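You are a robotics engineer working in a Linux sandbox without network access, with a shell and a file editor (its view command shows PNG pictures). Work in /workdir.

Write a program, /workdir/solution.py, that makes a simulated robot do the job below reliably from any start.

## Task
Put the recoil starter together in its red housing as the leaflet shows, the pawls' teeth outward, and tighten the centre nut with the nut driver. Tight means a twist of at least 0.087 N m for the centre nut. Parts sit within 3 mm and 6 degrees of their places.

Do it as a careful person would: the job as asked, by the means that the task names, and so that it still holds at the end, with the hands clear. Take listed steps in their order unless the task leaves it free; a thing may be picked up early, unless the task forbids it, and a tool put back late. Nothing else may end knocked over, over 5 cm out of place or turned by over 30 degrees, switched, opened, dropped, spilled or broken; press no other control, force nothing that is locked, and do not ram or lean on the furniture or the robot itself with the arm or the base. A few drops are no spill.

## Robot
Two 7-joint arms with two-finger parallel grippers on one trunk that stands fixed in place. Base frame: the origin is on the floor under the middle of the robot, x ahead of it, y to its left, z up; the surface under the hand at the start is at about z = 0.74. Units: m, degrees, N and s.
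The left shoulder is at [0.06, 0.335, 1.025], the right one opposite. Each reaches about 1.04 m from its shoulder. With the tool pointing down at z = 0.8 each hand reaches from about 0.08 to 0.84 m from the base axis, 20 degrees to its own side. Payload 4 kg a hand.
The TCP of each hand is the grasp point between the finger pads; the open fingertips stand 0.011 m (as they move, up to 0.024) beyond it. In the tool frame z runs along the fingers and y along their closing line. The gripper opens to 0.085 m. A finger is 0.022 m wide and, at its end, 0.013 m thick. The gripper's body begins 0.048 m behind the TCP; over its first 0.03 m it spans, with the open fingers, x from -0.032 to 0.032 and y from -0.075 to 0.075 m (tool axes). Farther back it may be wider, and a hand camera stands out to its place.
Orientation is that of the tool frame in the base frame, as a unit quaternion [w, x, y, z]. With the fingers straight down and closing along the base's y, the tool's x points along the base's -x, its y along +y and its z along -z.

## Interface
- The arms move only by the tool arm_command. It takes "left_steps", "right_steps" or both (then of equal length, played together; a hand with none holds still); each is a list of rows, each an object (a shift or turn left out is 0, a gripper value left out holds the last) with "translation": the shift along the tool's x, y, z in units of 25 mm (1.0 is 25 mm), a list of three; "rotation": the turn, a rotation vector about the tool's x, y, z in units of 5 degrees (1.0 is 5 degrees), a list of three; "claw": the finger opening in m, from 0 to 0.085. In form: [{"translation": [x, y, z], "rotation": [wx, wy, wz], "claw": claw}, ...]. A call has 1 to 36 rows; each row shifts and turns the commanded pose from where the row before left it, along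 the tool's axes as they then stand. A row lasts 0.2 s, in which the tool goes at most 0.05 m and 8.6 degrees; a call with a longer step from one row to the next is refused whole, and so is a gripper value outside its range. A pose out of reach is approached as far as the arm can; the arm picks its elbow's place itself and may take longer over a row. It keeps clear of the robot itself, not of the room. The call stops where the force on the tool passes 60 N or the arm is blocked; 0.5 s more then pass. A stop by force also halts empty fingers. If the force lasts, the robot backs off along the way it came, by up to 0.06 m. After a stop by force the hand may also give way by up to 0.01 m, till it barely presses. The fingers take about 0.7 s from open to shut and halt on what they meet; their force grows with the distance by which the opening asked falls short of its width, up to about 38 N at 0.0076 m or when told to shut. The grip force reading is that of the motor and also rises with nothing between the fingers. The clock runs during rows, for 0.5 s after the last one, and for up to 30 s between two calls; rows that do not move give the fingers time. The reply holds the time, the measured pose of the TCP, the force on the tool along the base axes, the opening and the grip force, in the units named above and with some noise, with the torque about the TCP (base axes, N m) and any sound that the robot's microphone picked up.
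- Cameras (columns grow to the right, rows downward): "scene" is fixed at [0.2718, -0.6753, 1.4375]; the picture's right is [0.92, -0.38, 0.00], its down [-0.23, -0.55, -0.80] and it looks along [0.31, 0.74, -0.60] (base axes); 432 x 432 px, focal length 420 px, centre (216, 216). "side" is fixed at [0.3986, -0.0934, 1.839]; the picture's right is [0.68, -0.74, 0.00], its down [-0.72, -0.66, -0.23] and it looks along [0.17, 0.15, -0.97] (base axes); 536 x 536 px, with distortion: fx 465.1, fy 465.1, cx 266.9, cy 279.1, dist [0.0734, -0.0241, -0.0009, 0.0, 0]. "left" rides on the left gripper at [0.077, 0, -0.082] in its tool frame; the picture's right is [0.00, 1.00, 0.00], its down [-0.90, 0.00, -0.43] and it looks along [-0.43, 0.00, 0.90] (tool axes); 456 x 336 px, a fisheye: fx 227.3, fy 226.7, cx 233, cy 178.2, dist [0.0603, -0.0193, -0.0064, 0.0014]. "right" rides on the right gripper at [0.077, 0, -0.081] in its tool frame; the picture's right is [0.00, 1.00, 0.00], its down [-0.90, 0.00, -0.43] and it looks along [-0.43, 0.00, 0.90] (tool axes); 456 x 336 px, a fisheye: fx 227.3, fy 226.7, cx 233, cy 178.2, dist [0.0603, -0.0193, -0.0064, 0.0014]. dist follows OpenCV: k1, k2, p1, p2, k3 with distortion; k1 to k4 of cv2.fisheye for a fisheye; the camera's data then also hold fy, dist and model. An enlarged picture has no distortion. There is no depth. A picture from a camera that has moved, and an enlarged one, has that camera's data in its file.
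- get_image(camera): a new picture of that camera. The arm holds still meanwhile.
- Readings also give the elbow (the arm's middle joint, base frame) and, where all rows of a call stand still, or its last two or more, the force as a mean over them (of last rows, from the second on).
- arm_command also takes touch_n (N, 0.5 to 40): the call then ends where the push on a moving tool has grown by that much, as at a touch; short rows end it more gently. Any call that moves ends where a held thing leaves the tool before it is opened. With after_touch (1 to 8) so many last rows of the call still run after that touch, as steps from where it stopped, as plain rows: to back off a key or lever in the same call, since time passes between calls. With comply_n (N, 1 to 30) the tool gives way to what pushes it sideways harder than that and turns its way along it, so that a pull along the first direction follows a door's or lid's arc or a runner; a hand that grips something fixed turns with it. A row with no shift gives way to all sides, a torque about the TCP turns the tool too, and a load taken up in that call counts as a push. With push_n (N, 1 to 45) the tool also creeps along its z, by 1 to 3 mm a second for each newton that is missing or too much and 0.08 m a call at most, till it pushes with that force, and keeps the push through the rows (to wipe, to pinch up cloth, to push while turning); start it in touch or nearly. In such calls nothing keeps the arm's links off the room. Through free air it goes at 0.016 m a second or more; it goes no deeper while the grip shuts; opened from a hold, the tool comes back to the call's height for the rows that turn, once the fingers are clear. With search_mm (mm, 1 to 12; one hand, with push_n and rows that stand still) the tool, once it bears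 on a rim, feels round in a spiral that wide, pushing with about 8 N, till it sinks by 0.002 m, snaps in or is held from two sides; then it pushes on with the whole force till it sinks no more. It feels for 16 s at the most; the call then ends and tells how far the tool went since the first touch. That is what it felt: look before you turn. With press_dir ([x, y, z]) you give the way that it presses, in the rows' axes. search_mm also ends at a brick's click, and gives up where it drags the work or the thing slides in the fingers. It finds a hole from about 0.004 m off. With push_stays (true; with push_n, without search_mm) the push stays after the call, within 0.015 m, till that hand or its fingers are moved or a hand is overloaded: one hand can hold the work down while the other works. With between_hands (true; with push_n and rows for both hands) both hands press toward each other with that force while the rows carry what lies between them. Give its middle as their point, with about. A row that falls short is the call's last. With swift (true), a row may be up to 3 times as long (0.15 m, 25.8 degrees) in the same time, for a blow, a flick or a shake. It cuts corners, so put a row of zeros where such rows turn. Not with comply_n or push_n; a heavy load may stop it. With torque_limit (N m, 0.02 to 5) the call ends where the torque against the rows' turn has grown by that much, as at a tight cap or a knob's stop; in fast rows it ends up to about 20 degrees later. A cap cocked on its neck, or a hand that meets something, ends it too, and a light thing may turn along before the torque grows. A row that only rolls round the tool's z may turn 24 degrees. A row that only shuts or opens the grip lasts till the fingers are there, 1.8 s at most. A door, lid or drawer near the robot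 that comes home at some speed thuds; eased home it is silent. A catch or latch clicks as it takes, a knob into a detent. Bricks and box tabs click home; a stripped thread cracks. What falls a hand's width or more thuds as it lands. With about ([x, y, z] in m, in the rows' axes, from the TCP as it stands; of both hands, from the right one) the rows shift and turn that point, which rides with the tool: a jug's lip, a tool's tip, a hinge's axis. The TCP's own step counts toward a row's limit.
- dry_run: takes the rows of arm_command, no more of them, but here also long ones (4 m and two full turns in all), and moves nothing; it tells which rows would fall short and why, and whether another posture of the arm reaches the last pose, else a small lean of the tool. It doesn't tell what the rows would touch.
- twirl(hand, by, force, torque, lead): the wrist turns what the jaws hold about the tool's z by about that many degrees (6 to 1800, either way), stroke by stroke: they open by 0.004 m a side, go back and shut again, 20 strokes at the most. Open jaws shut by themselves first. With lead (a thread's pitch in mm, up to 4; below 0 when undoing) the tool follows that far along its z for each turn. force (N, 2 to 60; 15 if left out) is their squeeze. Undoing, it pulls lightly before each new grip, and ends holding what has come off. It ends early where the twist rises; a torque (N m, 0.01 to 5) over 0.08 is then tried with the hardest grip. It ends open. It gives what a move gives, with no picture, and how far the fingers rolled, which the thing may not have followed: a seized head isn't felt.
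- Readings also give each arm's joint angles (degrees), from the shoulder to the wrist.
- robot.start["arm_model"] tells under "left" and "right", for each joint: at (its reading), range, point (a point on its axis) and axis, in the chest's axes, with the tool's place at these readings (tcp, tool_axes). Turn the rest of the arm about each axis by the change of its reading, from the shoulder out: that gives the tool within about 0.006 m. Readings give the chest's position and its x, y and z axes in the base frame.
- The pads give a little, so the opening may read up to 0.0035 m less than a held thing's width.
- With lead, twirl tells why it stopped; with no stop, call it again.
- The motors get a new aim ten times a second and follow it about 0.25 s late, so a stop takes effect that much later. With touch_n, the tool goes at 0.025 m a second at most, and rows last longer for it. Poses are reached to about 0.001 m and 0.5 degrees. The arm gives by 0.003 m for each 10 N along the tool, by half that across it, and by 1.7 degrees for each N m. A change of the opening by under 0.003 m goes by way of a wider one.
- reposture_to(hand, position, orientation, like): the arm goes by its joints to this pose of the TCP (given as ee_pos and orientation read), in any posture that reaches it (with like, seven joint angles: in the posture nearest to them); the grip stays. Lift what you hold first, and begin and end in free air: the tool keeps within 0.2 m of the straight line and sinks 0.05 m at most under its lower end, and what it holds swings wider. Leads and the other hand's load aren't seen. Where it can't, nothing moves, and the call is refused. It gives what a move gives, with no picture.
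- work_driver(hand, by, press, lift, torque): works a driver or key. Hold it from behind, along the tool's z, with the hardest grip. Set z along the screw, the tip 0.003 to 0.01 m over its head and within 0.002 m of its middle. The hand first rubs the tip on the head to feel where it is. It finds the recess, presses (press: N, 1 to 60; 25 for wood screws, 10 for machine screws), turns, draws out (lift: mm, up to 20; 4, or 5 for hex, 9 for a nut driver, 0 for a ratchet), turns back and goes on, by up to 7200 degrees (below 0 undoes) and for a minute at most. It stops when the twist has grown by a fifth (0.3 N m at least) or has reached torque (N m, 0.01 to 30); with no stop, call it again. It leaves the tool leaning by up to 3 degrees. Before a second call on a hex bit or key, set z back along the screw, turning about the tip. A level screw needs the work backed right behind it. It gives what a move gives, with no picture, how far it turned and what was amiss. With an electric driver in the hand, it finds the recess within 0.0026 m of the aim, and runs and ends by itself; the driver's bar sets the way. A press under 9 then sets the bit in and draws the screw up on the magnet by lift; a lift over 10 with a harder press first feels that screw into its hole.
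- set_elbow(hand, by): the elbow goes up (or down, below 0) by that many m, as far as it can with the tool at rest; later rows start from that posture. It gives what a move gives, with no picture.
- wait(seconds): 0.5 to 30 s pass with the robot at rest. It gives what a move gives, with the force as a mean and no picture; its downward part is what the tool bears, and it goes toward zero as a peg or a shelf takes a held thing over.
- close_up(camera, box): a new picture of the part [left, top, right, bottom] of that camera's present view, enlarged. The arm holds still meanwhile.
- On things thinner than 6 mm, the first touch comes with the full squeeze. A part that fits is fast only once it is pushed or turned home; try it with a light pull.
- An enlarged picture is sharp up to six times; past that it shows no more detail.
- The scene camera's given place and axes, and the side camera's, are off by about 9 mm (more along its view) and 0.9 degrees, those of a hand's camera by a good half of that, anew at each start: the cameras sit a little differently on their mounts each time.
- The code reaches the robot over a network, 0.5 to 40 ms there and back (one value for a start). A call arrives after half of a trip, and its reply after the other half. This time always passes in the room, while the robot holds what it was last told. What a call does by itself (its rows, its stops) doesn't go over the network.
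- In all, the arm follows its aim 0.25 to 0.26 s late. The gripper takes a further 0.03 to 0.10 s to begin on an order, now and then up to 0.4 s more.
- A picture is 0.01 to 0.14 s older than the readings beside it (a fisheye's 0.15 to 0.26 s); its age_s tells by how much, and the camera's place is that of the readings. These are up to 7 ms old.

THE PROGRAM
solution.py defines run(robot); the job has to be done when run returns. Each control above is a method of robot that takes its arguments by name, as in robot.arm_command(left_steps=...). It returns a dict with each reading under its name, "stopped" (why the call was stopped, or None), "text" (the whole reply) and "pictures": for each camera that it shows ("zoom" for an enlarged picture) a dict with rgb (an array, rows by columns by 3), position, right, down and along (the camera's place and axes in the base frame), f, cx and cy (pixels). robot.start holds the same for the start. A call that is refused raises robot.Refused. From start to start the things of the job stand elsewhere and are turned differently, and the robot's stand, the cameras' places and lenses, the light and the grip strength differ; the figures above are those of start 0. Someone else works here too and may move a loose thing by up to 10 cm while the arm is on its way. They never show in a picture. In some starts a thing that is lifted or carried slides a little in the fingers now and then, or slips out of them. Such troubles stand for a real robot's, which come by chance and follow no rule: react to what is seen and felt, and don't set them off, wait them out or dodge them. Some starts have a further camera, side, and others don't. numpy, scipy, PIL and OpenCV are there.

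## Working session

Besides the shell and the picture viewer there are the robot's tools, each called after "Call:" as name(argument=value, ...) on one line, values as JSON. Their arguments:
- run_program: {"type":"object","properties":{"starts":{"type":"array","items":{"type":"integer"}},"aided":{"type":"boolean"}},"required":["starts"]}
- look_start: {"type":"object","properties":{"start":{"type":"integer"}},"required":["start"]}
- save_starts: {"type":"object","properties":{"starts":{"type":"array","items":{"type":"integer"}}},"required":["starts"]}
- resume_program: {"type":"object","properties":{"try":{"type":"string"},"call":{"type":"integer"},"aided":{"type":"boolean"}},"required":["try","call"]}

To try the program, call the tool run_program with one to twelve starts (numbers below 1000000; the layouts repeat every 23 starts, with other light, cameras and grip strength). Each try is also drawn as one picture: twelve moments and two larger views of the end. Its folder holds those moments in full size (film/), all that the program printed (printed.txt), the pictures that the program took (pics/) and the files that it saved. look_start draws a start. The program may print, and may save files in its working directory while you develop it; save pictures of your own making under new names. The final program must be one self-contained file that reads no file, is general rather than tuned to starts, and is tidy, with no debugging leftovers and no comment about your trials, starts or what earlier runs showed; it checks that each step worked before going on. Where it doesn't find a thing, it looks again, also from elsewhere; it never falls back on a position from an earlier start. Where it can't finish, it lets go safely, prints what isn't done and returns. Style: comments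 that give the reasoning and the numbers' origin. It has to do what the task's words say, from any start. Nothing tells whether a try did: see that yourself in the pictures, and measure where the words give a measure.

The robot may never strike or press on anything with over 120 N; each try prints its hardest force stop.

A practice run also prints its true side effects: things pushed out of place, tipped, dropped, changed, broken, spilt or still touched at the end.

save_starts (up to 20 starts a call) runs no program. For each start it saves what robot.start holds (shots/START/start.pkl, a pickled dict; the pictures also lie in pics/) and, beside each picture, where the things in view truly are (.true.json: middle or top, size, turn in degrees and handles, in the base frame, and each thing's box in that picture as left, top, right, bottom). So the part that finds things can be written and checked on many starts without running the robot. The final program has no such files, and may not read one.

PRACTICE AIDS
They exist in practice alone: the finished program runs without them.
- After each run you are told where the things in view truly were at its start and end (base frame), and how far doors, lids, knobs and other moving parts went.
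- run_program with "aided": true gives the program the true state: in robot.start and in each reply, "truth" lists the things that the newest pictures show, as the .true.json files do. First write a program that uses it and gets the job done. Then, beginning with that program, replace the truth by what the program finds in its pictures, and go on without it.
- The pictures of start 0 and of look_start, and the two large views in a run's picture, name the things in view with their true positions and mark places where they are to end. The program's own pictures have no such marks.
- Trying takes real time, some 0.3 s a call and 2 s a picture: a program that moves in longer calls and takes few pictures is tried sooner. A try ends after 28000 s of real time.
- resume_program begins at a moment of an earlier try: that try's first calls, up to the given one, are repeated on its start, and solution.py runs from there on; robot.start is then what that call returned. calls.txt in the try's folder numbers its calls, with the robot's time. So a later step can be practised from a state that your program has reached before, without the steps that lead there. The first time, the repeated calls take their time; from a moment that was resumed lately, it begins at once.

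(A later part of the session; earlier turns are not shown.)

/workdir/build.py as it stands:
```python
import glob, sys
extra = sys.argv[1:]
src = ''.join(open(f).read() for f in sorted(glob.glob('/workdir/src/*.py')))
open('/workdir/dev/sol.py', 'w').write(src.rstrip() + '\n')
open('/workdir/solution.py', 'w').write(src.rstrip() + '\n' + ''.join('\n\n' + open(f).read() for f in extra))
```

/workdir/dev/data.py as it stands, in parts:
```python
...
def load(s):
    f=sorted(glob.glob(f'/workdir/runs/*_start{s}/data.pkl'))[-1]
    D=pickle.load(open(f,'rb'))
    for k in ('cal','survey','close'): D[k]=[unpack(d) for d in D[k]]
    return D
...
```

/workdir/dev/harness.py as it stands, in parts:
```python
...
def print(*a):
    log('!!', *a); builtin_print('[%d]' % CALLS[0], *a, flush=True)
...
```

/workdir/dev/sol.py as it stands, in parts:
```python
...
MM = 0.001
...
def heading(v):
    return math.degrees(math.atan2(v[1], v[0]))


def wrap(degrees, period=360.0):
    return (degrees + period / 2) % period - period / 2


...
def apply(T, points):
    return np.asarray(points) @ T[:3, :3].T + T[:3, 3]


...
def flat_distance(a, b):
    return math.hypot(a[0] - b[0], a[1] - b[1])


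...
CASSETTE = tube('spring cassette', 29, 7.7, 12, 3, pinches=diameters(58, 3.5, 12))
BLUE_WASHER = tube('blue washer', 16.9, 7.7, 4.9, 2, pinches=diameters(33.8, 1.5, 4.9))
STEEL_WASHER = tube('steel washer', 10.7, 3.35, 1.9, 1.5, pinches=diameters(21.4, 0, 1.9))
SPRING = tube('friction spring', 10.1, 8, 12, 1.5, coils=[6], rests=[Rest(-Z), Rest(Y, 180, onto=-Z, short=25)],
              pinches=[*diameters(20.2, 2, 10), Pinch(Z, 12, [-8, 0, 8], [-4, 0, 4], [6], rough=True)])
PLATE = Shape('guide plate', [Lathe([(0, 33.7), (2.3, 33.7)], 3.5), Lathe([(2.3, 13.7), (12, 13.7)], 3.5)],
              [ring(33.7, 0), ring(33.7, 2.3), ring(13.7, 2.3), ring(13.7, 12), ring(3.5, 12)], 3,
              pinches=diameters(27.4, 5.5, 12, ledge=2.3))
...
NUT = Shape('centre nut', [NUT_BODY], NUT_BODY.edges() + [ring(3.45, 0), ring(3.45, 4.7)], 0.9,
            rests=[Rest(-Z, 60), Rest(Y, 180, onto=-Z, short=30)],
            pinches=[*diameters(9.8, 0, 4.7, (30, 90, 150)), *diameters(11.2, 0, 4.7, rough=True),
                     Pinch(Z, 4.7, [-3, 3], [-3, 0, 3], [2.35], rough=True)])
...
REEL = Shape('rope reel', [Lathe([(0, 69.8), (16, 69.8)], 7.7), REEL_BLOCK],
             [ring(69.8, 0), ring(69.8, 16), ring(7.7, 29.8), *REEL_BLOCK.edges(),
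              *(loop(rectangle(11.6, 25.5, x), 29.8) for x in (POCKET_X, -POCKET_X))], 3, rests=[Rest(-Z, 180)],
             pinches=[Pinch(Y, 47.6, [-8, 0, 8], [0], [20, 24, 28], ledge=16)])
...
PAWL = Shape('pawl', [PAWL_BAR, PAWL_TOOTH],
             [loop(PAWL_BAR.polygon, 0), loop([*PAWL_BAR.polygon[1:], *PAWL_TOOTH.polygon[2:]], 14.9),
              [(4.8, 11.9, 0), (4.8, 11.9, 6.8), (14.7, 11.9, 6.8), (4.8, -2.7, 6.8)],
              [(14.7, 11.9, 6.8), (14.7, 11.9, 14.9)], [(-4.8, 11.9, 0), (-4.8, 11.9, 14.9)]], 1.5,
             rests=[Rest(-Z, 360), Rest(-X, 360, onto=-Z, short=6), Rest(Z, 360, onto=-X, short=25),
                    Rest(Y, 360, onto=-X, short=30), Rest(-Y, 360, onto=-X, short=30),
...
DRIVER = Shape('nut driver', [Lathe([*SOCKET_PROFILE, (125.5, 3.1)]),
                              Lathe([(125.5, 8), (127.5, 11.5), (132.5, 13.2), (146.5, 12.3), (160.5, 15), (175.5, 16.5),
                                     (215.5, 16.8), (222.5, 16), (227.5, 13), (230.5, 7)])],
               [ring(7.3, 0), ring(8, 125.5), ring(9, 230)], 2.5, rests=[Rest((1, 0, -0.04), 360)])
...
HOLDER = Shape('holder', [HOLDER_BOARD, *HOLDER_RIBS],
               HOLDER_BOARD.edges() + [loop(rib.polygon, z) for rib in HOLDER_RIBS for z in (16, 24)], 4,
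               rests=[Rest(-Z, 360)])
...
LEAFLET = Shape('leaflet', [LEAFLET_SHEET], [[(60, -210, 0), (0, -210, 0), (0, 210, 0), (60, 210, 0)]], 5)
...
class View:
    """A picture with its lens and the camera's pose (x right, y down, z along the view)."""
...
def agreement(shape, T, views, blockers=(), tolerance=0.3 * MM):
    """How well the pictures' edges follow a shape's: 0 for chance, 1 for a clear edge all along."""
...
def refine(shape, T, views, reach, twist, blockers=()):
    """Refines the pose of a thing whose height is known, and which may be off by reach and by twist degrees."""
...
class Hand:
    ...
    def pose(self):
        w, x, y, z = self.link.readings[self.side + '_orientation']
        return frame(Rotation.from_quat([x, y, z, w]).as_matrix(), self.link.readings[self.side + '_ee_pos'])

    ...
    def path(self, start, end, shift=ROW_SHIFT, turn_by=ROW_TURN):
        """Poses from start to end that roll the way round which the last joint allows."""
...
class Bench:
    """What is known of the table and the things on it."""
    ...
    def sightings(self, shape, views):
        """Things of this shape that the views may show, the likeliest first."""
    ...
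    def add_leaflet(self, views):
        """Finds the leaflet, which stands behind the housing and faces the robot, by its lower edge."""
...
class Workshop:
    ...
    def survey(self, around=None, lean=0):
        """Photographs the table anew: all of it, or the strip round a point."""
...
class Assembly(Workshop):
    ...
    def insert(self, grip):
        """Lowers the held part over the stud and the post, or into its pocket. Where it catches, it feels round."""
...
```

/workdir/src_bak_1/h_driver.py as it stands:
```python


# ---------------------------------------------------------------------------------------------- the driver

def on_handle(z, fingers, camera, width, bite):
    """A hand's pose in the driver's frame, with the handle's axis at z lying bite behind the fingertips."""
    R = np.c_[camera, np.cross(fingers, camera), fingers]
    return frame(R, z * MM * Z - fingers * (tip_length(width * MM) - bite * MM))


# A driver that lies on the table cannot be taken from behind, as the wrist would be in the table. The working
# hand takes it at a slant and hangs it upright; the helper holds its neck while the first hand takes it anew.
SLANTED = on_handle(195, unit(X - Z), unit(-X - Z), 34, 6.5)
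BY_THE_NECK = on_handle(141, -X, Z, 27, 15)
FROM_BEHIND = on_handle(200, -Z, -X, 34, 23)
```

```bash
cd /workdir && head -c 29000 src/g_job.py
```

```text
# --------------------------------------------------------------------------------------- moving and finding

# The agreement that confirms a part. True ones gave from 0.52 (the nut on its side) to 0.96.
CONFIRMED = {NUT: 0.48, PAWL: 0.6, SPRING: 0.58}
CONFIRMED_OTHERWISE = 0.62


class Workshop:
    """Both hands at the bench: getting about, and finding and measuring things."""

    def __init__(self, robot):
        self.link = Link(robot)
        self.hands = [Hand(self.link, 'right'), Hand(self.link, 'left')]       # the one over the table comes first
        self.bench = None
        self.wide_views, self.tiles = [], []

    # ---- getting about

    def parking(self, hand):
        point = np.array([0.42, hand.sign * 0.5, 1.05])
        return frame(hand.orientation(point, 40), point)

    def raised(self, hand, tool):
        """A pose lifted, if need be, till the hand and its load clear everything on the table."""
        if self.bench is None:
            return tool
        points = box_corners(gripper_boxes(0.02))
        if hand.grip:
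            points = np.vstack([points, apply(hand.grip.hold, hand.grip.thing.shape.skin)])
        return shifted(tool, Z * max(0.0, self.bench.table + TRAVEL_HEIGHT - apply(tool, points)[:, 2].min()))

    def park(self, hand):
        hand.move(self.raised(hand, hand.aim), self.parking(hand))

    def straighten(self, hand):
        """Brings an arm back into its usual posture. It starts high up, as the tool may sink by 5 cm on the way."""
        above = self.raised(hand, hand.aim)
        hand.follow(hand.path(hand.aim, above) + [shifted(above, 0.025 * k * (Z - hand.outward(above[:3, 3]))) for k in (1, 2, 3)])
        hand.unwind(self.parking(hand))

    def travel(self, hand, tool, **options):
        """Up, across and down to a pose, once the other hand is out of the way."""
        if hand is not self.hands[0]:
            self.park(self.hands[0])
            self.hands.reverse()
        hand.move(self.raised(hand, hand.aim), self.raised(hand, tool), tool, **options)

    def hand_for(self, point):
        if flat_distance(self.hands[0].shoulder, point) < 0.66:
            return self.hands[0]
        return min(self.hands, key=lambda hand: flat_distance(hand.shoulder, point))

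    def go_and_look(self, hand, point, radius, distance, roll, **manner):
        tool = hand.viewpoint(point, distance, roll, **manner)
        if tool is None:
            raise Trouble('a place is out of the cameras\' reach')
        self.travel(hand, tool, opening=0.085, still=STILL_ROWS)
        return hand.look(point, radius)

    # ---- the housing and the cameras

    def find_housing(self):
        """Roughly the middle of the housing's floor: that of the largest red patch."""
        floor = 0.74 + SLOT_HEIGHT
        for x, y in ((0.55, 0.05), (0.55, -0.2), (0.55, 0.3), (0.7, 0.05)):
            point = np.array([x, y, floor])
            view = self.go_and_look(self.hand_for(point), point, None, 0.4, 40)
            red = cv2.morphologyEx(is_red(view.rgb).astype(np.uint8), cv2.MORPH_CLOSE, np.ones((5, 5), np.uint8))
            for blob in blobs(red)[:1]:
                middle = view.on_level(pixels(blob), floor + 10 * MM).mean(0)
                if blob.sum() / view.scale(middle) ** 2 > 0.008:        # of its 0.021 square metres
                    return middle - 10 * MM * Z
        raise Trouble('the housing is not in sight')

    def calibrate(self):
        middle, sightings = self.find_housing(), []
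        for hand in list(self.hands):
            seen = 0
            # Four good views, rolled and leaning differently, fix a camera's place to about 0.3 mm.
            for roll, lean, distance in ((20, 0, 0.26), (110, 25, 0.25), (200, 0, 0.25), (110, 0, 0.3),
                                         (60, 20, 0.26), (160, 20, 0.26), (20, 20, 0.3), (70, 0, 0.24)):
                view = self.go_and_look(hand, middle, 0.085, distance, roll, lean=lean, slant=20)
                slots = slot_pixels(view, middle)
                if slots:
                    sightings.append((hand, view, *slots))
                    middle, seen = slots[2], seen + 1
                if seen == 4:
                    break
            else:
                raise Trouble(f'the {hand.side} camera does not show the housing\'s slots')
        middle, slot_heading, miss = calibrate(sightings)
        if miss > 0.8:
            raise Trouble('the cameras do not agree on the housing')
        views = [view for _, view, *_ in sightings]
        poses = [level(middle - SLOT_HEIGHT * Z, slot_heading - 10 + 20 * k) for k in range(18)]
        self.bench = Bench(max(poses, key=lambda T: agreement(HOUSING, T, views, tolerance=0.8 * MM)))

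    # ---- the loose things

    def photograph(self, middle, lean):
        """Adds the views from one station: a wide one, and three enlarged tiles from front to back."""
        hand = next(hand for hand in self.hands if (hand.side == 'left') == (middle[1] > 0.08))
        roll = 90 - hand.sign * heading(hand.outward(middle))       # the picture's long side then lies along x
        view = self.go_and_look(hand, middle, None, 0.4, roll, slant=10, lean=lean)
        fingertip = apply(hand.pose, (11 * MM, 0.0425, tip_length(0.085)))
        view.rgb, view.radius = view.rgb[:int(view.project(fingertip)[1]) - 4], 0.3       # the fingers are cut off
        self.wide_views.append(view)
        for ahead in (-0.175, 0, 0.175):
            self.tiles.append(hand.look(middle + ahead * X, 0.105))
            self.tiles[-1].radius = 0.115

    def survey(self, around=None, lean=0):
        """Photographs the table anew: all of it, or the strip round a point."""
        self.wide_views, self.tiles = [], []
        if around is None:
            strips = sorted(np.arange(-0.37, 0.54, 0.18), key=lambda y: -self.hands[0].sign * y)
        else:
            strips = [around[1] - 0.08, around[1] + 0.08]
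        for y in strips:
            self.photograph(np.array([self.bench.on_post(0)[0] + 0.04, y, self.bench.table]), lean)

    def close_pair(self, point, radius, roll, distance=0.24):
        hand = self.hand_for(point)
        return [self.go_and_look(hand, point, radius, distance, roll, aside=aside) for aside in (-14, 14)]

    def inspect(self, shape, guess, reach=12 * MM):
        """Measures a part near a guess and enters it on the bench. None if it is not there."""
        needed = CONFIRMED.get(shape, CONFIRMED_OTHERWISE)
        for roll in (15, 110):
            score, thing = self.bench.identify(shape, self.close_pair(guess, shape.radius + reach, roll), guess, reach)
            log('inspect', shape.name, round(score, 2), thing.centre, shape.rests.index(thing.rest))
            if score > needed:
                thing.measured = True
                self.bench.things.append(thing)
                return thing
            if score < 0.7 * needed:        # else glare or a wall may have spoilt this side's view
                break
        return None

    def inspect_driver(self, driver):
        views = self.close_pair(driver.centre, DRIVER.radius + 20 * MM, 15, distance=0.3)
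        lying = turn(Z, heading(driver.pose[:3, 2])) @ swing(DRIVER.rests[0].down, -Z)
        driver.pose = refine(DRIVER, DRIVER.resting(lying, driver.centre, self.bench.table), views, 20 * MM, 16)
        log('inspect driver', round(agreement(DRIVER, driver.pose, views), 2), driver.centre, heading(driver.pose[:3, 2]))
        if agreement(DRIVER, driver.pose, views) < 0.45:
            return None
        driver.measured = True
        self.bench.things.append(driver)
        return driver

    def pick_out(self, shape, tries):
        """Finds one more thing of a shape in the latest survey, and enters it on the bench."""
        for thing in self.bench.sightings(shape, self.wide_views if shape.radius > 0.025 else self.tiles)[:tries]:
            if shape in (HOLDER, DRIVER):       # too large for one close view, but plain enough in the tiles
                tiles = [view for view in self.tiles if flat_distance(view.target, thing.centre) < 0.22]
                if tiles:
                    thing.pose = refine(shape, thing.pose, tiles, 12 * MM, 5)
                    if agreement(shape, thing.pose, tiles) * len(tiles) > 0.7:
                        self.bench.things.append(thing)
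                        return thing
            elif thing := self.inspect(shape, thing.centre):
                return thing
        return None

    def take_stock(self):
        """Finds everything. The large things go first, as their edges and holes look like the small ones."""
        self.bench = Bench(self.bench.housing.pose)
        self.survey()
        keep_survey(self)
        self.bench.add_leaflet(self.wide_views)
        shapes = (HOLDER, REEL, PLATE, CASSETTE, DRIVER, BLUE_WASHER, STEEL_WASHER, PAWL, PAWL, SPRING, NUT)
        missing = [shape for shape in shapes if not self.pick_out(shape, tries=8)]
        if missing:     # it may lie in the housing, so it is sought from another angle before anything goes in
            self.survey(lean=15)
            for shape in missing:
                self.pick_out(shape, tries=12)
        log('stock', stock_report(self))
        return True

    def find(self, shape):
        """A loose thing of this shape, measured. Where it has gone, it is sought ever more widely."""
        loose = [thing for thing in self.bench.things if thing.shape is shape and not thing.seated]
        return self.measure(loose[0]) if loose else self.seek(shape)

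    def measure(self, thing):
        if thing.measured:
            return thing
        self.bench.things.remove(thing)
        found = self.inspect_driver(thing) if thing.shape is DRIVER else self.inspect(thing.shape, thing.centre, 25 * MM)
        return found or self.seek(thing.shape, thing.centre)

    def seek(self, shape, last_seen=None):
        for around, lean in ([] if last_seen is None else [(last_seen, 0)]) + [(None, 0), (None, 15)]:
            self.survey(around, lean)
            thing = self.pick_out(shape, tries=4 if around is not None else 10)
            if thing:
                return thing
        raise GiveUp(f'the {shape.name} is nowhere to be seen')


# ------------------------------------------------------------------------------------------------ assembly

# The leaflet's order, with the height of each part's underside above the table (mm).
STACK = [(CASSETTE, 16), (BLUE_WASHER, 28), (REEL, 33), (PAWL, 57), (PAWL, 57), (SPRING, 63), (PLATE, 75),
         (STEEL_WASHER, 87)]
# Where a part is tried next if it catches. The closest fit, the pawl's, leaves 0.9 mm to each side.
FEELING = np.vstack([np.zeros((2, 2)), regular(0.9, 4), regular(1.8, 8)]) * MM
THREAD, NUT_DEPTH = 1 * MM, 7 * MM      # the pitch of M6, and how far down the stud the nut meets the washer
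FINGER_TIGHT = 0.04                     # N m, under half of the final twist: the tightening is left to the driver
REEL_PLAY = 1.0                         # degrees that the hand turns before the reel follows
SQUEEZE = 11 * MM       # asking for this much less than a part's width gives the full grip, with 3 mm to spare


class Assembly(Workshop):
    """Picking, moving and fitting the parts."""

    def seated(self, shape):
        return [thing for thing in self.bench.things if thing.shape is shape and thing.seated]

    def seats(self, shape, height):
        """The poses in which a part may end."""
        if shape is PAWL:
            reel = self.seated(REEL)[0]
            pockets = [reel.pose @ level((0, 0, 0), yaw) @ level((POCKET_X * MM, 0, REEL.height - POCKET_DEPTH * MM))
                       for yaw in (0, 180)]
            return [T for T in pockets if all(flat_distance(T[:3, 3], pawl.centre) > 0.02 for pawl in self.seated(PAWL))]
        # The reel's block lies along the board; it is set a little ahead, as the nut will drag it round.
        yaws = (92, 272) if shape is REEL else range(0, 360, 10)
        return [self.bench.housing.pose @ level(Z * height * MM, yaw) for yaw in yaws]

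    # ---- one part in one hand

    def descend(self, hand, point, heights, shape):
        """Lowers the open fingers round a part in steps, each of which corrects the backlash of the one before."""
        hand.nudge(point + heights[0] * Z - hand.pose[:3, 3], shift=20 * MM)
        for height in (*heights[1:], 0):
            if hand.nudge(point + height * Z - hand.pose[:3, 3], touch=4):
                if hand.pose[2, 3] - point[2] > 2 * MM:
                    raise Trouble(f'a finger met something beside the {shape.name}')
                hand.nudge(0.5 * MM * Z)
                return

    def pick(self, grip):
        hand, thing, shape = grip.hand, grip.thing, grip.thing.shape
        opening = grip.width + 2 * grip.play
        # From 45 mm up the camera still sees past the fingers, and shows whether the thing has been moved.
        self.travel(hand, shifted(grip.tool, 45 * MM * Z), opening=opening, still=STILL_ROWS)
        view = hand.look(thing.centre, shape.radius + 6 * MM)
        blockers = [(Fingers(opening), hand.pose), *self.bench.blockers(thing.centre, thing)]
        pose = fit(shape, thing.pose, [view], [MM, MM, *LYING[2:5], 2], MM, blockers)
        score = agreement(shape, pose, [view], blockers)
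        log('hover', shape.name, round(score, 2), (shape.centre(pose) - thing.centre) * 1000)
        thing.measured = False
        if score < 0.6 * CONFIRMED.get(shape, CONFIRMED_OTHERWISE):
            raise Trouble(f'the {shape.name} is no longer where it was')
        target = grip.tool[:3, 3] + shape.centre(pose) - thing.centre
        thing.pose = pose
        self.descend(hand, target, [np.ptp(thing.skin()[:, 2]) + 8 * MM, 5 * MM], shape)
        # The pads centre and square the thing; along their faces it stays where it lay.
        error = (target - hand.pose[:3, 3]) @ hand.pose[:3, :3]
        grip.hold = shifted(grip.hold, error * (1, 0, 1))
        hand.set_opening(grip.width - SQUEEZE)
        log('grip', shape.name, error * 1000, round((hand.opening - grip.width) * 1000, 1))
        if not grip.holds() or hand.opening > grip.width + 2 * MM:
            hand.set_opening(opening)
            raise Trouble(f'the fingers did not close on the {shape.name} as planned')
        hand.grip = grip
        self.bench.things.remove(thing)

    def bring(self, grip, height):
        """Holds the part some height over its goal, after a look at how it now sits in the fingers."""
        hand, shape = grip.hand, grip.thing.shape
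        above = shifted(grip.goal, height * Z)
        self.travel(hand, above @ inv(grip.hold), still=STILL_ROWS)
        expected = hand.pose @ grip.hold
        view = hand.look(shape.centre(expected), shape.radius + 8 * MM)
        blockers = [(Fingers(grip.width), hand.pose)]
        # A part may slide along the pads or swing about the closing line, but hardly moves otherwise.
        axes, slack = hand.pose[:3, :3], [0.7 * MM, 0.3 * MM, 1.5 * MM, 1, 5, 2]
        starts = [shifted(turned(expected, turn(axes[:, 1], a), shape.centre(expected)), -slide * MM * Z)
                  for slide in (0, 2.5, -2.5, 5, 7.5) for a in (0, 12, -12)]
        score, pose = best_fit(shape, starts, [view], 0.65, slack, 1.5 * MM, blockers, axes)
        change = inv(hand.pose) @ pose
        log('inhand', shape.name, round(score, 2), (shape.centre(change) - shape.centre(grip.hold)) * 1000,
            rotvec(change[:3, :3] @ grip.hold[:3, :3].T), shape.centre(pose), seen(self, shape))
        if score < 0.3:
            raise Trouble(f'the {shape.name} has shifted in the fingers')
        grip.hold = change
        hand.move(above @ inv(grip.hold))

    def height_left(self, grip):
        """How far the held part still is above its goal."""
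        return (grip.hand.pose @ grip.hold)[2, 3] - grip.goal[2, 3]

    def lower(self, grip, height, touch, aside=(0, 0)):
        """Takes the held part to some height over its goal. Tells whether it touched on the way."""
        hand = grip.hand
        return hand.nudge(grip.goal[:3, 3] + (*aside, height) - (hand.pose @ grip.hold)[:3, 3], touch)

    def let_go(self, hand):
        """Opens the fingers a little and draws the hand straight up. The part is entered where it was left."""
        grip, hand.grip = hand.grip, None
        grip.thing.pose = hand.pose @ grip.hold
        self.bench.things.append(grip.thing)
        hand.set_opening(grip.width + 2 * RELEASE_PLAY)
        hand.move(self.raised(hand, shifted(hand.aim, 20 * MM * Z)))

    def set_down(self, grip):
        if not self.lower(grip, grip.drop, touch=3):
            self.lower(grip, grip.drop - MM, touch=3)
        grip.hand.nudge(0.5 * MM * Z)
        self.let_go(grip.hand)

    def relocate(self, thing, flip):
        """Sets a part down on a free spot, turned onto its next side or not. Tells whether it could."""
        grip = plan_move(self.bench, self.hands, thing, flip)
        if grip is None:
            return False
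        log('relocate', thing.shape.name, flip, grip.hand.side, grip.goal[:3, 3])
        self.pick(grip)
        self.bring(grip, 15 * MM)
        self.set_down(grip)
        return True

    def insert(self, grip):
        """Lowers the held part over the stud and the post, or into its pocket. Where it catches, it feels round."""
        shape, seat = grip.thing.shape, grip.goal[2, 3]
        if shape is PAWL:
            mouths = [POCKET_DEPTH * MM]
        else:
            mouths = [self.bench.on_post(top)[2] - seat for top in (STUD_TOP, POST_TOP)]
        self.bring(grip, mouths[0] + 8 * MM)
        # Each step corrects the backlash that the one before has shown.
        heights = [mouth + above * MM for mouth in mouths for above in (4, 1.5) if mouth + above * MM > grip.drop]
        for aside in FEELING:
            for height in [*heights, grip.drop]:
                if self.lower(grip, height, 6, aside):
                    break
            left = self.height_left(grip)
            log('insert', shape.name, aside * 1e3, round(left * 1000, 1), round(grip.drop * 1000, 1), grip.hand.force,
                (grip.hand.pose @ grip.hold)[:2, 3] * 1000 - grip.goal[:2, 3] * 1000)
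            if left < grip.drop + 2.5 * MM:
                return
            heights = [left + 2.5 * MM, left + 1.5 * MM] + [height for height in heights if height < left - 3 * MM]
        raise Trouble(f'the {shape.name} does not go in')

    def check_seat(self, thing, goal):
        """Looks at a part in its seat from two sides."""
        shape = thing.shape
        views = self.close_pair(shape.centre(goal), shape.radius + 8 * MM, 15)
        blockers = [(other.shape, other.pose) for other in self.bench.near(goal[:3, 3], 0.02, thing)]
        pose = fit(shape, goal, views, [1.5 * MM, 1.5 * MM, 3 * MM, 3, 3, 5], 2 * MM, blockers)
        score = agreement(shape, pose, views, blockers)
        miss, tilt = pose[:3, 3] - goal[:3, 3], angle(pose[:3, 2], Z)
        log('seat', shape.name, round(score, 2), miss * 1000, round(tilt, 1), round(heading(pose[:3, 0]) - heading(goal[:3, 0]), 1), seen(self, shape))
        if score > 0.5 and np.abs(miss).max() < 2.5 * MM and tilt < 5:
            thing.seated, thing.pose = True, level([*pose[:2, 3], goal[2, 3]], heading(pose[:3, 0]))
        return thing.seated

    # ---- the nut

    def twirl(self, hand, turns, **options):
        """Turns the nut down with the fingers. Returns the turns made, and whether the twist ended them."""
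        reply = self.link.call('twirl', hand=hand.side, by=360 * turns, force=10, lead=THREAD / MM, **options)
        log('twirl', round(turns, 2), tail(reply), (hand.pose[:3, 3] - self.bench.on_post(STUD_TOP)) * 1e3)
        hand.aim = hand.pose
        return reply.get('fingers rolled', 0) / 360, bool(reply['stopped'])

    def look_at_nut(self, nut):
        """Measures how the nut is turned, and (to about 0.7 mm) how far down the stud it is."""
        top = self.bench.on_post(STUD_TOP)
        views = self.close_pair(top - 2 * MM * Z, 14 * MM, 15)
        starts = [level(top - depth * MM * Z, yaw) for depth in (8, 6.5, 5, 3.5, 2) for yaw in range(0, 60, 15)]
        score, pose = best_fit(NUT, starts, views, 1, [0.5 * MM, 0.5 * MM, MM, 0.03, 0.03, 10])
        log('nut', round(score, 2), (pose[:3, 3] - top) * 1e3, heading(pose[:3, 0]), seen(self, NUT))
        nut.seated = score > 0.45
        if not nut.seated:
            raise Trouble('the nut is not on the stud')
        nut.pose = level([*top[:2], pose[2, 3]], heading(pose[:3, 0]))
        return top[2] - pose[2, 3]

    def start_nut(self, grip):
        """Starts the held nut on the stud's thread."""
        self.lower(grip, -4 * MM, touch=2)
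        self.twirl(grip.hand, 2)
        self.let_go(grip.hand)
        grip.hand.ease_wrist()
        grip.thing.seated = True

    def run_nut_down(self):
        """Takes the started nut by its flats and turns it on. Tells whether it is then finger-tight."""
        if not self.seated(NUT):
            return self.advance(NUT, STUD_TOP)
        nut = self.seated(NUT)[0]
        turns = (NUT_DEPTH - self.look_at_nut(nut)) / THREAD + 1.6      # the stack gives by nearly a turn
        hand = self.hand_for(nut.centre)
        point = nut.pose[:3, 3] + (tip_length(0.01) + MM) * Z
        tools = [frame(nut.pose[:3, :3] @ turn(Z, 60 * k) @ DOWN, point) for k in range(6)]
        self.travel(hand, shifted(min(tools, key=lambda T: abs(hand.roll(T) - 170)), 12 * MM * Z), opening=0.02)
        self.descend(hand, point, [5 * MM, 2 * MM], NUT)
        snug = False
        while turns > 0.1 and not snug:
            made, stopped = self.twirl(hand, min(turns, 2.5), torque=FINGER_TIGHT)
            turns, snug = turns - max(made, 0.2), stopped and made < 0.1        # a stop counts once it repeats
        hand.nudge(20 * MM * Z, shift=ROW_SHIFT)
        hand.ease_wrist()
        return self.look_at_nut(nut) > NUT_DEPTH - 0.7 * MM and snug

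    # ---- the reel

    def true_up_reel(self, offset, tolerance):
        """Tells whether the reel stands at an offset from its place. If not, it is turned there by its block."""
        reel = self.seated(REEL)[0]
        views = self.close_pair(reel.centre, 0.075, 15)
        blockers = [(other.shape, other.pose) for other in self.bench.near(reel.centre, 0, reel)]
        reel.pose = refine(REEL, reel.pose, views, 3 * MM, 14, blockers)
        error = wrap(heading(reel.pose[:3, 0]) - heading(self.bench.housing.pose[:3, 1]) - offset, 180)
        log('reel', round(agreement(REEL, reel.pose, views, blockers), 2), round(error + offset, 1), seen(self, REEL))
        if abs(error) < tolerance:
            return True
        # The pads take the last 11 mm of the block, which leaves them 3 mm clear of the guide plate.
        hand, width = self.hand_for(reel.centre), REEL.pinches[0].width
        tools = [reel.pose @ level(Z * (18 * MM + tip_length(width)), yaw) @ frame(DOWN, X * side * 39.5 * MM)
                 for yaw in (0, 180) for side in (1, -1)]
        tool = min(filter(hand.reaches, tools), key=lambda T: abs(hand.roll(T) - 100))
        self.travel(hand, shifted(tool, 30 * MM * Z), opening=width + 10 * MM)
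        self.descend(hand, tool[:3, 3], [15 * MM, 4 * MM], REEL)
        hand.set_opening(width - 4 * MM)
        arc = np.linspace(0, -error - math.copysign(REEL_PLAY, error), 2 + int(abs(error) / 2))[1:]
        hand.move(*(turned(hand.aim, turn(Z, a), self.bench.on_post(0)) for a in arc), touch=12)
        hand.set_opening(width + 10 * MM)
        return False

    # ---- the order of work

    def in_the_way(self, part):
        """Loose things that lie in the housing or on a part."""
        return [thing for thing in self.bench.things if thing.shape.pinches and not thing.seated and thing is not part
                and (flat_distance(thing.centre, self.bench.on_post(0)) < 0.08
                     or self.bench.support(thing.centre, thing)[1] is part)]

    def advance(self, shape, height):
        """Takes the next step toward fitting a part: clears the way, stands it upright, or fits it."""
        part = self.find(shape)
        for thing in self.in_the_way(part)[:1] or ([part] if part.rest.onto is not None else []):
            thing = self.measure(thing)
            if not (thing.rest.onto is not None and self.relocate(thing, True) or self.relocate(thing, False)):
                raise Trouble(f'the fingers find no room round the {thing.shape.name}')
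            return
        grip = plan_fitting(self.bench, self.hands, part, self.seats(shape, height))
        if grip is None:
            if not self.relocate(part, False):
                raise Trouble(f'the fingers find no room round the {shape.name}')
            return
        self.pick(grip)
        self.insert(grip)
        if shape is NUT:
            self.start_nut(grip)
        else:
            self.let_go(grip.hand)
            if not self.check_seat(part, grip.goal):
                raise Trouble(f'the {shape.name} is not in its seat')

    def fit_part(self, shape, height, count):
        """Works toward having count parts of a shape in their seats, and tells whether they are."""
        if len(self.seated(shape)) < count:
            self.advance(shape, height)
        return len(self.seated(shape)) >= count

    def put_aside(self, grip):
        """Gets rid of a held part after a failure, on the nearest free spot."""
        hand, shape = grip.hand, grip.thing.shape
        hand.move(self.raised(hand, shifted(hand.aim, 5 * MM * Z)))
        if not choose_spot(self.bench, [hand], grip, grip.thing.rest.down, 0):
            raise GiveUp(f'there is no place to put the {shape.name} down')
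        self.travel(hand, shifted(grip.goal, 20 * MM * Z) @ inv(grip.hold))
        self.set_down(grip)

    def note_loss(self, grip):
        """Enters a part that has left the fingers under the place where it did, unless it fell into its seat."""
        hand, thing = grip.hand, grip.thing
        hand.grip, pose = None, hand.pose @ grip.hold
        hand.move(self.raised(hand, shifted(hand.aim, 5 * MM * Z)))
        centre = thing.shape.centre(pose)
        thing.pose = thing.shape.resting(pose[:3, :3], centre, self.bench.support(centre)[0])
        self.bench.things.append(thing)
        if grip.fitting and flat_distance(pose[:3, 3], grip.goal[:3, 3]) < 15 * MM:
            if thing.shape is NUT:
                thing.seated = True         # the next look at the stud settles it
            else:
                self.check_seat(thing, grip.goal)
```

```bash
cd /workdir && tail -c +29001 src/g_job.py
```

```text
(no output)
```

```bash
cd /workdir && cat src/h_driver.py
```

```text
# ---------------------------------------------------------------------------------------------- the driver

# A driver that lies on the table cannot be taken from behind, as the wrist would be in the table. It is taken
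# from the side instead, by the waist of its handle, where it neither rolls nor creeps out of the pads. The hand
# then swings round the post with it, which the wrist allows from 90 to 14 degrees off the line from the shoulder.
NECK, NECK_WIDTH, NECK_SLANT = 139.5 * MM, 28 * MM, 25
SWING = (90, 14)
SNUG_DEPTH = 7.5 * MM       # from the stud's top down to the finger-tight nut's underside
HOOK_LEAN, HOOK_OFFSET = 6, 1.3 * MM        # the stud leaves the socket 2.2 mm to each side
ENGAGED = 2.3 * MM          # half the nut's height; a socket that leans on the nut is at most 1.4 mm below its top
FINAL_TWIST = 0.22      # N m: the 0.087 asked for, plus what side forces on the socket add to the wrist's reading


def lift_path(hand, tool):
    """From where the driver lies up to a height at which it can swing upright, and back to stay in reach."""
    return [shifted(tool, up * Z - back * hand.outward(tool[:3, 3])) for up, back in ((0.04, 0.004), (0.24, 0.12))]


def plan_driver(bench, hands, driver):
    """The deepest grip on the driver's neck. The hand may have to lean round the handle to reach it."""
    pads = box_corners(gripper_boxes(NECK_WIDTH, 4 * MM)[[0, 1, 4, 5]])
    options = []
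    for hand, lean in itertools.product(hands, range(-24, 25, 2)):
        R = turn(Z, lean) @ turn(Y, NECK_SLANT + 90)
        tool = driver.pose @ frame(R, NECK * Z)
        tool = tool @ frame(p=Z * (driver.bottom + 0.8 * MM - apply(tool, pads)[:, 2].min()) / tool[2, 2])
        hold = inv(tool) @ driver.pose
        bite = tip_length(NECK_WIDTH) - apply(hold, NECK * Z)[2]
        if (bite > 2 * MM and all(hand.reaches(T) for T in (tool, *lift_path(hand, tool)))
                and bench.is_clear(tool, gripper_boxes(NECK_WIDTH, 6 * MM), 2 * MM, driver)):
            options.append((bite, Grip(hand, driver, NECK_WIDTH, tool, hold, 0, 6 * MM)))
    return max(options, key=lambda option: option[0], default=(0, None))[1]


class Tightening(Assembly):
    """Tightening the nut with the driver."""

    tight = False
    driver_home = None

    def helper(self, grip):
        return next(hand for hand in self.hands if hand is not grip.hand)

    def swing_range(self, hand):
        """The driver's yaws at the start and at the end of a stroke."""
        ahead = heading(hand.outward(self.bench.on_post(0)))
        return sorted((ahead + hand.sign * a for a in SWING), reverse=True)

    def upright(self, grip, height):
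        """The tool's pose that holds the driver upright, so many millimetres over the stud."""
        return level(self.bench.on_post(STUD_TOP + height), np.mean(self.swing_range(grip.hand))) @ inv(grip.hold)

    def lift_driver(self):
        grip = plan_driver(self.bench, self.hands, self.measure(self.find(DRIVER)))
        if grip is None:
            raise Trouble('the fingers cannot get at the nut driver')
        self.pick(grip)
        if self.driver_home is None:
            self.driver_home = grip.hand.pose @ grip.hold
        grip.goal = self.driver_home
        grip.hand.move(lift_path(grip.hand, grip.hand.aim)[0], shift=10 * MM)
        return grip

    def stand_driver(self, grip):
        """Swings the lifted driver upright over the stud, and has the other hand look on from its side."""
        hand, helper = grip.hand, self.helper(grip)
        high = lift_path(hand, grip.tool)[1]
        hand.move(high, self.upright(grip, 42), self.upright(grip, 16))
        # The helper lies level and points at the driver, so that its camera has all of it in view.
        inward = -helper.sign * Y
        lookout = frame(np.c_[Z, np.cross(inward, Z), inward], self.bench.on_post(STUD_TOP + 82) - 0.15 * inward)
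        helper.move(shifted(lookout, 0.05 * Z - 0.1 * inward), lookout, opening=0.085)
        return grip

    def sight(self, grip, yaw):
        """Measures the socket anew, as the driver rocks in the fingers with every stroke, and the nut with it.

        Seen in the same pictures, the two are placed without the cameras' errors. Returns the pose of the nut's top."""
        hands, stud = [grip.hand, self.helper(grip)], self.bench.on_post(STUD_TOP)
        # Straight under the socket, the nut would be cut off by the edge of the hand's own picture.
        beside = level(stud, yaw) @ frame(p=np.array([-14, -hands[1].sign * 13, 6]) * MM)
        grip.hand.move(beside @ inv(grip.hold), still=STILL_ROWS)
        expected = grip.hand.pose @ grip.hold
        fingers = [(Fingers(hand.opening), hand.pose) for hand in hands]
        whole = [hand.look(DRIVER.centre(expected), DRIVER.radius + 20 * MM) for hand in hands]
        swings = sorted(itertools.product(range(-25, 26, 5), range(-15, 16, 5)), key=np.linalg.norm)
        starts = [expected @ turned(np.eye(4), turn(X, a) @ turn(Y, b), NECK * Z) for a, b in swings]
        score, driver = best_fit(DRIVER, starts, whole, 0.55, [3 * MM] * 3 + [3, 3, 0.01], 5 * MM, fingers)
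        log('whole', round(score, 2), rotvec((inv(expected) @ driver)[:3, :3]))
        if score > 0.4:
            grip.hold = inv(grip.hand.pose) @ driver
        if score < 0.4 or abs(grip.hold[1, 2]) > 0.12 or angle(driver[:3, 2], Z) > 6:
            raise Trouble('the nut driver has swung in the fingers')
        close = [hand.look((SOCKET.centre(driver) + stud) / 2, 32 * MM) for hand in hands]
        driver = fit(SOCKET, driver, close, [2 * MM] * 3 + [0.1, 0.1, 0.01], 2 * MM)
        socket = [(SOCKET, driver)]
        starts = [level(stud - SNUG_DEPTH * Z, a) for a in range(0, 60, 15)]
        score, nut = best_fit(NUT, starts, close, 1, [2 * MM] * 3 + [0.03, 0.03, 10], 2 * MM, socket)
        log('sight', round(agreement(DRIVER, driver, whole, fingers), 2), [round(agreement(SOCKET, driver, [v]), 2) for v in close],
            [round(agreement(NUT, nut, [v], socket), 2) for v in close], 'tip', (inv(expected) @ driver)[:3, 3] * 1e3,
            'nut', (nut[:3, 3] - stud) * 1e3, round(heading(nut[:3, 0]) % 60),
            'neck', apply(inv(grip.hand.pose) @ driver, NECK * Z) * 1e3, grip.hand.opening, keep(driver, nut, close))
        if min(score, agreement(SOCKET, driver, close)) < 0.25:
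            raise Trouble('the cameras do not show the socket and the nut')
        grip.hold = inv(grip.hand.pose) @ driver
        return shifted(nut, NUT.height * Z)

    def engage(self, grip, top):
        """Sets the socket on the nut, whose top has a pose. Tells whether it went on.

        Set down squarely, the socket would have to be right to 0.2 mm. So it leans, and one side of its rim dips past
        a corner of the nut. It is drawn back till that side hooks the corner, and is turned till it drops on."""
        hand = grip.hand
        first, last = self.swing_range(hand)
        # The socket's corners lie within 20 degrees of the driver's x axis, so it starts that far short of the nut's.
        first -= max(0, (first - heading(top[:3, 0]) + 8) % 60 - 28)
        corner = turn(Z, first + 50 + wrap(heading(top[:3, 0]) - first + 10, 60)) @ X
        trace = []

        def tool(yaw, lean, offset, height):
            R = turn(np.cross(Z, corner), lean) @ turn(Z, yaw)
            return frame(R, top[:3, 3] + offset * corner + height * Z) @ inv(grip.hold)

        def tip():
            return (hand.pose @ grip.hold)[:3, 3] - top[:3, 3]

        def rub(start, end, rows):
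            poses = [tool(*state, tip()[2]) for state in np.linspace(start, end, rows + 1)[1:]]
            stopped = hand.follow(poses, push_n=2.5, press_dir=(-grip.hold[:3, 2]).tolist())
            trace.append((round(end[0]), (np.r_[tip() @ corner, tip() @ np.cross(Z, corner), tip()[2]] * 1e3).round(1)))
            if stopped:
                raise Trouble(f'the {hand.side} hand {stopped}')
            return end

        state = (first, HOOK_LEAN, HOOK_OFFSET)
        hand.move(tool(*state, 9 * MM))
        for height, touch in ((4.5 * MM, None), (1.5 * MM, 3), (-2 * MM, 3)):
            if hand.nudge(HOOK_OFFSET * corner + height * Z - tip(), touch):
                break
        state = rub(state, state, 3)
        on_top = tip()[2]
        for yaw in [first - 2, *np.arange(first - 10, last, -8)]:
            if tip()[2] < -ENGAGED:
                break
            if tip()[2] > min(on_top + 0.9 * MM, 1.5 * MM):     # it is on the stud, or has ridden over the corner
                log('  lost', *(f'{a}:{t}' for a, t in trace))
                return False
            state = rub(state, (yaw, HOOK_LEAN, -0.85 * HOOK_OFFSET), 6)
        rub(state, (state[0] - 3, 0, 0), 5)
        log('  hook', *(f'{a}:{t}' for a, t in trace))
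        return tip()[2] < -ENGAGED

    def swing_driver(self, grip, tip, end, **options):
        """Turns the driver about its tip to the yaw end. Returns why it stopped early, or None."""
        start = grip.hand.pose @ grip.hold
        yaws = np.linspace(heading(start[:3, 0]), end, 2 + int(abs(heading(start[:3, 0]) - end) / 7.5))
        error = inv(level(tip, yaws[0])) @ start        # what is left of the lean is taken out in the first rows
        poses = [level(tip, yaw) @ blend(error, np.eye(4), min(1.0, k / 3)) for k, yaw in enumerate(yaws)]
        stopped = grip.hand.follow([pose @ inv(grip.hold) for pose in poses[1:]], **options)
        log('stroke', round(yaws[0]), round(heading((grip.hand.pose @ grip.hold)[:3, 0])), round(end), stopped and stopped[:50], grip.hand.force,
            self.link.readings[grip.hand.side + '_moment'])
        if stopped and 'torque grew' not in stopped:
            raise Trouble(f'the {grip.hand.side} hand {stopped}')
        return stopped

    def stroke(self, grip, top, end):
        """Turns the engaged driver clockwise to the yaw end. Tells whether the twist stopped it first."""
        hand = grip.hand
        driver = hand.pose @ grip.hold
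        # The rim is kept off the washer, which would drag the reel round.
        tip = np.array([*top[:2], min(driver[2, 3] + MM, top[2] - 3.3 * MM)])
        hand.move(level(tip, heading(driver[:3, 0])) @ inv(grip.hold), shift=MM)
        for _ in range(2):      # one stop may be a catch; a tight nut stops it again after it has been eased
            stopped = self.swing_driver(grip, tip, end, torque_limit=FINAL_TWIST)
            hand.move(level(tip, heading((hand.pose @ grip.hold)[:3, 0]) + 4) @ inv(grip.hold))
            if not stopped:
                return False
        return True

    def work_nut(self, grip):
        """Sets the driver on the nut and turns it, again and again till the nut is tight."""
        hand = grip.hand
        first, last = self.swing_range(hand)
        for _ in range(10):     # it takes three or four strokes; after many misses a fresh grip does better
            top = self.sight(grip, first - 20)
            engaged = self.engage(grip, top)
            self.tight = engaged and self.stroke(grip, top[:3, 3], last)
            hand.nudge((top[2, 3] + 9 * MM - (hand.pose @ grip.hold)[2, 3]) * Z)
            log('try', engaged, self.tight, truth_of(self, 'centre nut', 'steel', 'plate', 'reel'))
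            if self.tight:
                return

    def withdraw_helper(self, helper):
        if angle(helper.pose[:3, 2], -Z) > 45:
            helper.move(shifted(helper.aim, 0.05 * Z + 0.1 * helper.sign * Y), self.parking(helper))

    def return_driver(self, grip):
        """Lays the driver down where it was first taken from."""
        hand = grip.hand
        self.withdraw_helper(self.helper(grip))
        low, high = lift_path(hand, grip.goal @ inv(grip.hold))
        if angle((hand.pose @ grip.hold)[:3, 2], Z) < 70:
            hand.move(shifted(hand.aim, 30 * MM * Z), self.upright(grip, 42))
        else:
            hand.move(shifted(hand.aim, max(0.0, high[2, 3] - 0.1 - hand.aim[2, 3]) * Z - 0.04 * hand.outward(hand.aim[:3, 3])))
        hand.move(high, low)
        self.lower(grip, -4 * MM, touch=3)
        self.let_go(hand)

    def tighten(self):
        if not self.tight:
            grip = self.lift_driver()
            self.stand_driver(grip)
            self.work_nut(grip)
            self.return_driver(grip)
        return self.tight

    def tidy_driver(self):
        """Tells whether the driver lies where it lay, to half of what is allowed. If not, it is carried there."""
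        driver, home = self.measure(self.find(DRIVER)), self.driver_home
        log('driver off', flat_distance(driver.centre, DRIVER.centre(home)), angle(driver.pose[:3, 2], home[:3, 2]))
        if flat_distance(driver.centre, DRIVER.centre(home)) < 0.025 and angle(driver.pose[:3, 2], home[:3, 2]) < 15:
            return True
        self.return_driver(self.lift_driver())
        return False


# ------------------------------------------------------------------------------------------- the whole job

class Job(Tightening):
    def get_ready(self):
        for hand in self.hands:
            hand.unwind(self.parking(hand))
        self.calibrate()
        return True

    def steps(self):
        """What is to be done, in order: a name, and a function that works on it and tells when it is done."""
        yield 'finding the housing', self.get_ready
        yield 'finding the parts', self.take_stock
        for i, (shape, height) in enumerate(STACK):
            count = STACK[:i + 1].count((shape, height))
            yield f'fitting the {shape.name}', functools.partial(self.fit_part, shape, height, count)
        yield 'running the nut down', self.run_nut_down
        # The driver's strokes drag the reel on by about 4 degrees, and it may end up to 6 from its place.
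        yield 'setting the reel ahead', functools.partial(self.true_up_reel, 2.5, 2)
        yield 'tightening the nut', self.tighten
        yield 'putting the driver back', self.tidy_driver
        yield 'lining the reel up', functools.partial(self.true_up_reel, 0, 4.5)

    def recover(self):
        """After a failed step: empties the hands and lifts them, so that the step can begin afresh."""
        for hand in self.hands:
            hand.aim = hand.pose
        for hand in list(self.hands):
            grip = hand.grip
            if hand.astray and not (grip and grip.thing.shape is DRIVER):
                self.straighten(hand)
            if grip is None:
                self.withdraw_helper(hand)
                hand.move(self.raised(hand, hand.aim))
            elif not grip.holds():
                self.note_loss(grip)
            elif grip.thing.shape is DRIVER:
                self.return_driver(grip)
            else:
                self.put_aside(grip)

    def persevere(self, step):
        troubled = False
        for _ in range(12):
            try:
                if troubled:
                    self.recover()
                troubled = False
                if step():
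                    return
            except Trouble as trouble:
                print(f'Trying again, as {trouble}.')
                troubled = True
            except (ValueError, LookupError, cv2.error) as error:
                log(traceback.format_exc())
                print(f'Trying again, as a picture or a plan could not be worked out ({error}).')
                troubled = True
        raise GiveUp('it failed again and again')

    def withdraw(self):
        """Leaves both hands empty and clear of the work, as far as that can be done safely."""
        for _ in range(3):
            try:
                self.recover()
                for hand in self.hands:
                    self.park(hand)
                return
            except (Trouble, GiveUp) as trouble:
                print(f'The hands are not yet clear, as {trouble}.')


def run(robot):
    job = Job(robot)
    steps = list(job.steps())
    try:
        while steps:
            job.persevere(steps[0][1])
            steps.pop(0)
            checkpoint(job, len(steps))
        print('The starter is assembled and its nut is tight.')
    except GiveUp as reason:
        print(f'Gave up, as {reason}. Not done: {", ".join(name for name, _ in steps)}.')
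    job.withdraw()
```

```bash
cd /workdir && ls runs | tail -20 && ls runs/040_start23 && cat dev/ov.py && python3 - <<'E'
import pickle
d=pickle.load(open('/workdir/runs/040_start23/survey.pkl','rb'))
print(d.keys(), len(d['wide']), len(d['tiles']))
for t in d['truth']: print({k:t[k] for k in t if k in('name','centre','yaw','tilt','size','foot_top_z')})
E
```

```text
036_start1
036_start4
036_start6
037_start1
038_start2
038_start3
039_start5
039_start7
040_start23
040_start24
040_start25
040_start26
040_start27
040_start28
040_start29
040_start30
040_start31
040_start32
040_start33
040_start34
calls.txt
film
film.png
log.txt
pics
printed.txt
solution.py
state_21.pkl
survey.pkl
import sys,pickle,json; sys.path.insert(0,'/workdir/dev')
from sol import *
from PIL import Image
np.set_printoptions(suppress=True, precision=2, linewidth=200)
def load_state(p):
    return pickle.load(open(p,'rb'))
def view(run, name, st, side):
    j=json.load(open(f'{run}/pics/{name}.json')); j['rgb']=np.array(Image.open(f'{run}/pics/{name}.png').convert('RGB'))
    mount, cturn, aim, lens, sh = st['hands'][side]
    return j, mount, cturn, lens
if __name__=='__main__':
    run='/workdir/runs/036_start1'; st=load_state(run+'/state_394.pkl')
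    for s in st['hands']:
        m=st['hands'][s][0]; print(s, m[:3,3]*1e3, rotvec(m[:3,:3]))
    for n,T,m,s in st['things']: print(n, T[:3,3]*1e3, round(heading(T[:3,0]),1), s)
    print(open(run+'/pics/457_zoom.json').read())
dict_keys(['housing', 'wide', 'tiles', 'truth']) 6 18
{'name': 'spring cassette', 'centre': [0.786, 0.215, 0.746], 'size': [0.058, 0.058, 0.012], 'yaw': -82.0, 'tilt': 0, 'foot_top_z': [0.74, 0.752]}
{'name': 'blue thrust washer', 'centre': [0.606, -0.195, 0.766], 'size': [0.034, 0.032, 0.005], 'yaw': -96.0, 'tilt': 0, 'foot_top_z': [0.764, 0.769]}
{'name': 'rope reel', 'centre': [0.55, 0.326, 0.755], 'size': [0.14, 0.14, 0.03], 'yaw': 129.0, 'tilt': 0, 'foot_top_z': [0.74, 0.77]}
{'name': 'orange pawl', 'centre': [0.548, -0.09, 0.747], 'size': [0.02, 0.024, 0.015], 'yaw': -138.0, 'tilt': 0, 'foot_top_z': [0.74, 0.755]}
{'name': 'orange pawl', 'centre': [0.467, -0.045, 0.759], 'size': [0.02, 0.024, 0.015], 'yaw': 25.0, 'tilt': 0, 'foot_top_z': [0.752, 0.767]}
{'name': 'friction spring', 'centre': [0.722, -0.149, 0.746], 'size': [0.021, 0.021, 0.012], 'yaw': -138.0, 'tilt': 0, 'foot_top_z': [0.74, 0.752]}
{'name': 'guide plate', 'centre': [0.745, -0.275, 0.746], 'size': [0.068, 0.068, 0.012], 'yaw': -115.0, 'tilt': 0, 'foot_top_z': [0.74, 0.752]}
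{'name': 'steel washer', 'centre': [0.599, -0.255, 0.765], 'size': [0.022, 0.021, 0.002], 'yaw': -96.0, 'tilt': 0, 'foot_top_z': [0.764, 0.766]}
{'name': 'nut driver', 'centre': [0.726, 0.018, 0.755], 'size': [0.229, 0.034, 0.03], 'yaw': -102.0, 'tilt': 0, 'foot_top_z': [0.74, 0.77]}
{'name': 'starter parts holder', 'centre': [0.55, -0.25, 0.752], 'size': [0.2, 0.18, 0.024], 'yaw': -96.0, 'tilt': 0, 'foot_top_z': [0.74, 0.764]}
{'name': 'leaflet', 'centre': [0.959, -0.007, 0.873], 'size': [0.42, 0.193, 0.265], 'yaw': -95.0, 'tilt': 0, 'foot_top_z': [0.74, 1.005]}
{'name': 'centre nut', 'centre': [0.77, -0.126, 0.742], 'size': [0.01, 0.012, 0.005], 'yaw': -126.0, 'tilt': 0, 'foot_top_z': [0.74, 0.745]}
```

```bash
cd /workdir && python3 build.py dev/harness.py && cat > dev/sv2.py <<'E'
import sys, pickle, time; sys.path.insert(0,'/workdir/dev')
from sol import *
np.set_printoptions(suppress=True, precision=3, linewidth=200)
TRUE = {HOLDER: 'holder', REEL: 'reel', PLATE: 'plate', CASSETTE: 'cassette', BLUE_WASHER: 'blue', STEEL_WASHER: 'steel', PAWL: 'pawl', SPRING: 'friction', NUT: 'centre nut', DRIVER: 'driver', LEAFLET: 'leaflet'}
def views(ds):
    out=[]
    for d in ds:
        v=View.__new__(View); v.__dict__.update(d); v.fields={}; out.append(v)
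    return out
def load(path):
    d=pickle.load(open(path,'rb'))
    return d['housing'], views(d['wide']), views(d['tiles']), d['truth']
def evaluate(path):
    H, wide, tiles, truth = load(path)
    bench=Bench(H); t0=time.process_time(); out=[]
    bench.add_leaflet(wide)
    tl=[t for t in truth if 'leaflet' in t['name']][0]
    if bench.things[-1].shape is LEAFLET:
        T=bench.things[-1].pose; c=apply(T,[.1485,0,0])
        out.append('leaf(%.0f,%.0f;%.0f)'%(*((c-tl['centre'])[:2]*1e3), wrap(heading(T[:3,0])-tl['yaw']-90,180)))
    else: out.append('LEAFLET MISSING')
    for shape in (HOLDER, REEL, PLATE, CASSETTE, DRIVER, BLUE_WASHER, STEEL_WASHER, PAWL, PAWL, SPRING, NUT):
        t1=time.process_time()
        tr=[t for t in truth if TRUE[shape] in t['name']]
        found=bench.sightings(shape, wide if shape.radius>.025 else tiles)
        rank=None
        for i,th in enumerate(found):
            d=min(flat_distance(th.centre,t['centre']) for t in tr) if tr else 9
            if d<(.012 if shape.radius<.1 else .03): rank=i; break
        if rank is None:
            out.append(f'{TRUE[shape].upper()} MISSING({len(found)},{[t["centre"] for t in tr]})'); continue
        other=max([f.merit for f in found if min(flat_distance(f.centre,t['centre']) for t in tr)>.03],default=0)
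        th=found[rank]; extra=''
        if shape in (HOLDER, DRIVER):
            tl=[v for v in tiles if flat_distance(v.target, th.centre)<.22]
            th.pose=refine(shape, th.pose, tl, 12*MM, 5)
            d=min(flat_distance(th.centre,t['centre']) for t in tr)
            extra=' s%.1f y%.0f'%(agreement(shape, th.pose, tl)*len(tl), wrap(heading(th.pose[:3,0 if shape is HOLDER else 2])-tr[0]['yaw']))
        bench.things.append(th)
        out.append('%s%s %.2f/%.2f d%.0f%s'%(TRUE[shape], '' if rank==0 else f' RANK{rank}', th.merit, other, d*1e3, extra))
    print(path.split('/')[-2], ' | '.join(out), 'cpu %.0f'%(time.process_time()-t0), flush=True)
if __name__=='__main__':
    for p in sys.argv[1:]: evaluate(p)
E
cd dev && export OMP_NUM_THREADS=1 && (python3 sv2.py ../runs/040_start2[3-8]/survey.pkl > /tmp/a.txt 2>&1 &) ; python3 sv2.py ../runs/040_start29/survey.pkl ../runs/040_start3*/survey.pkl > /tmp/b.txt 2>&1; sleep 20; cat /tmp/a.txt /tmp/b.txt
```

```text
Still running in the background as job /tmp/bash_jobs.1000/30c91b0623ee (pid 1610).
```

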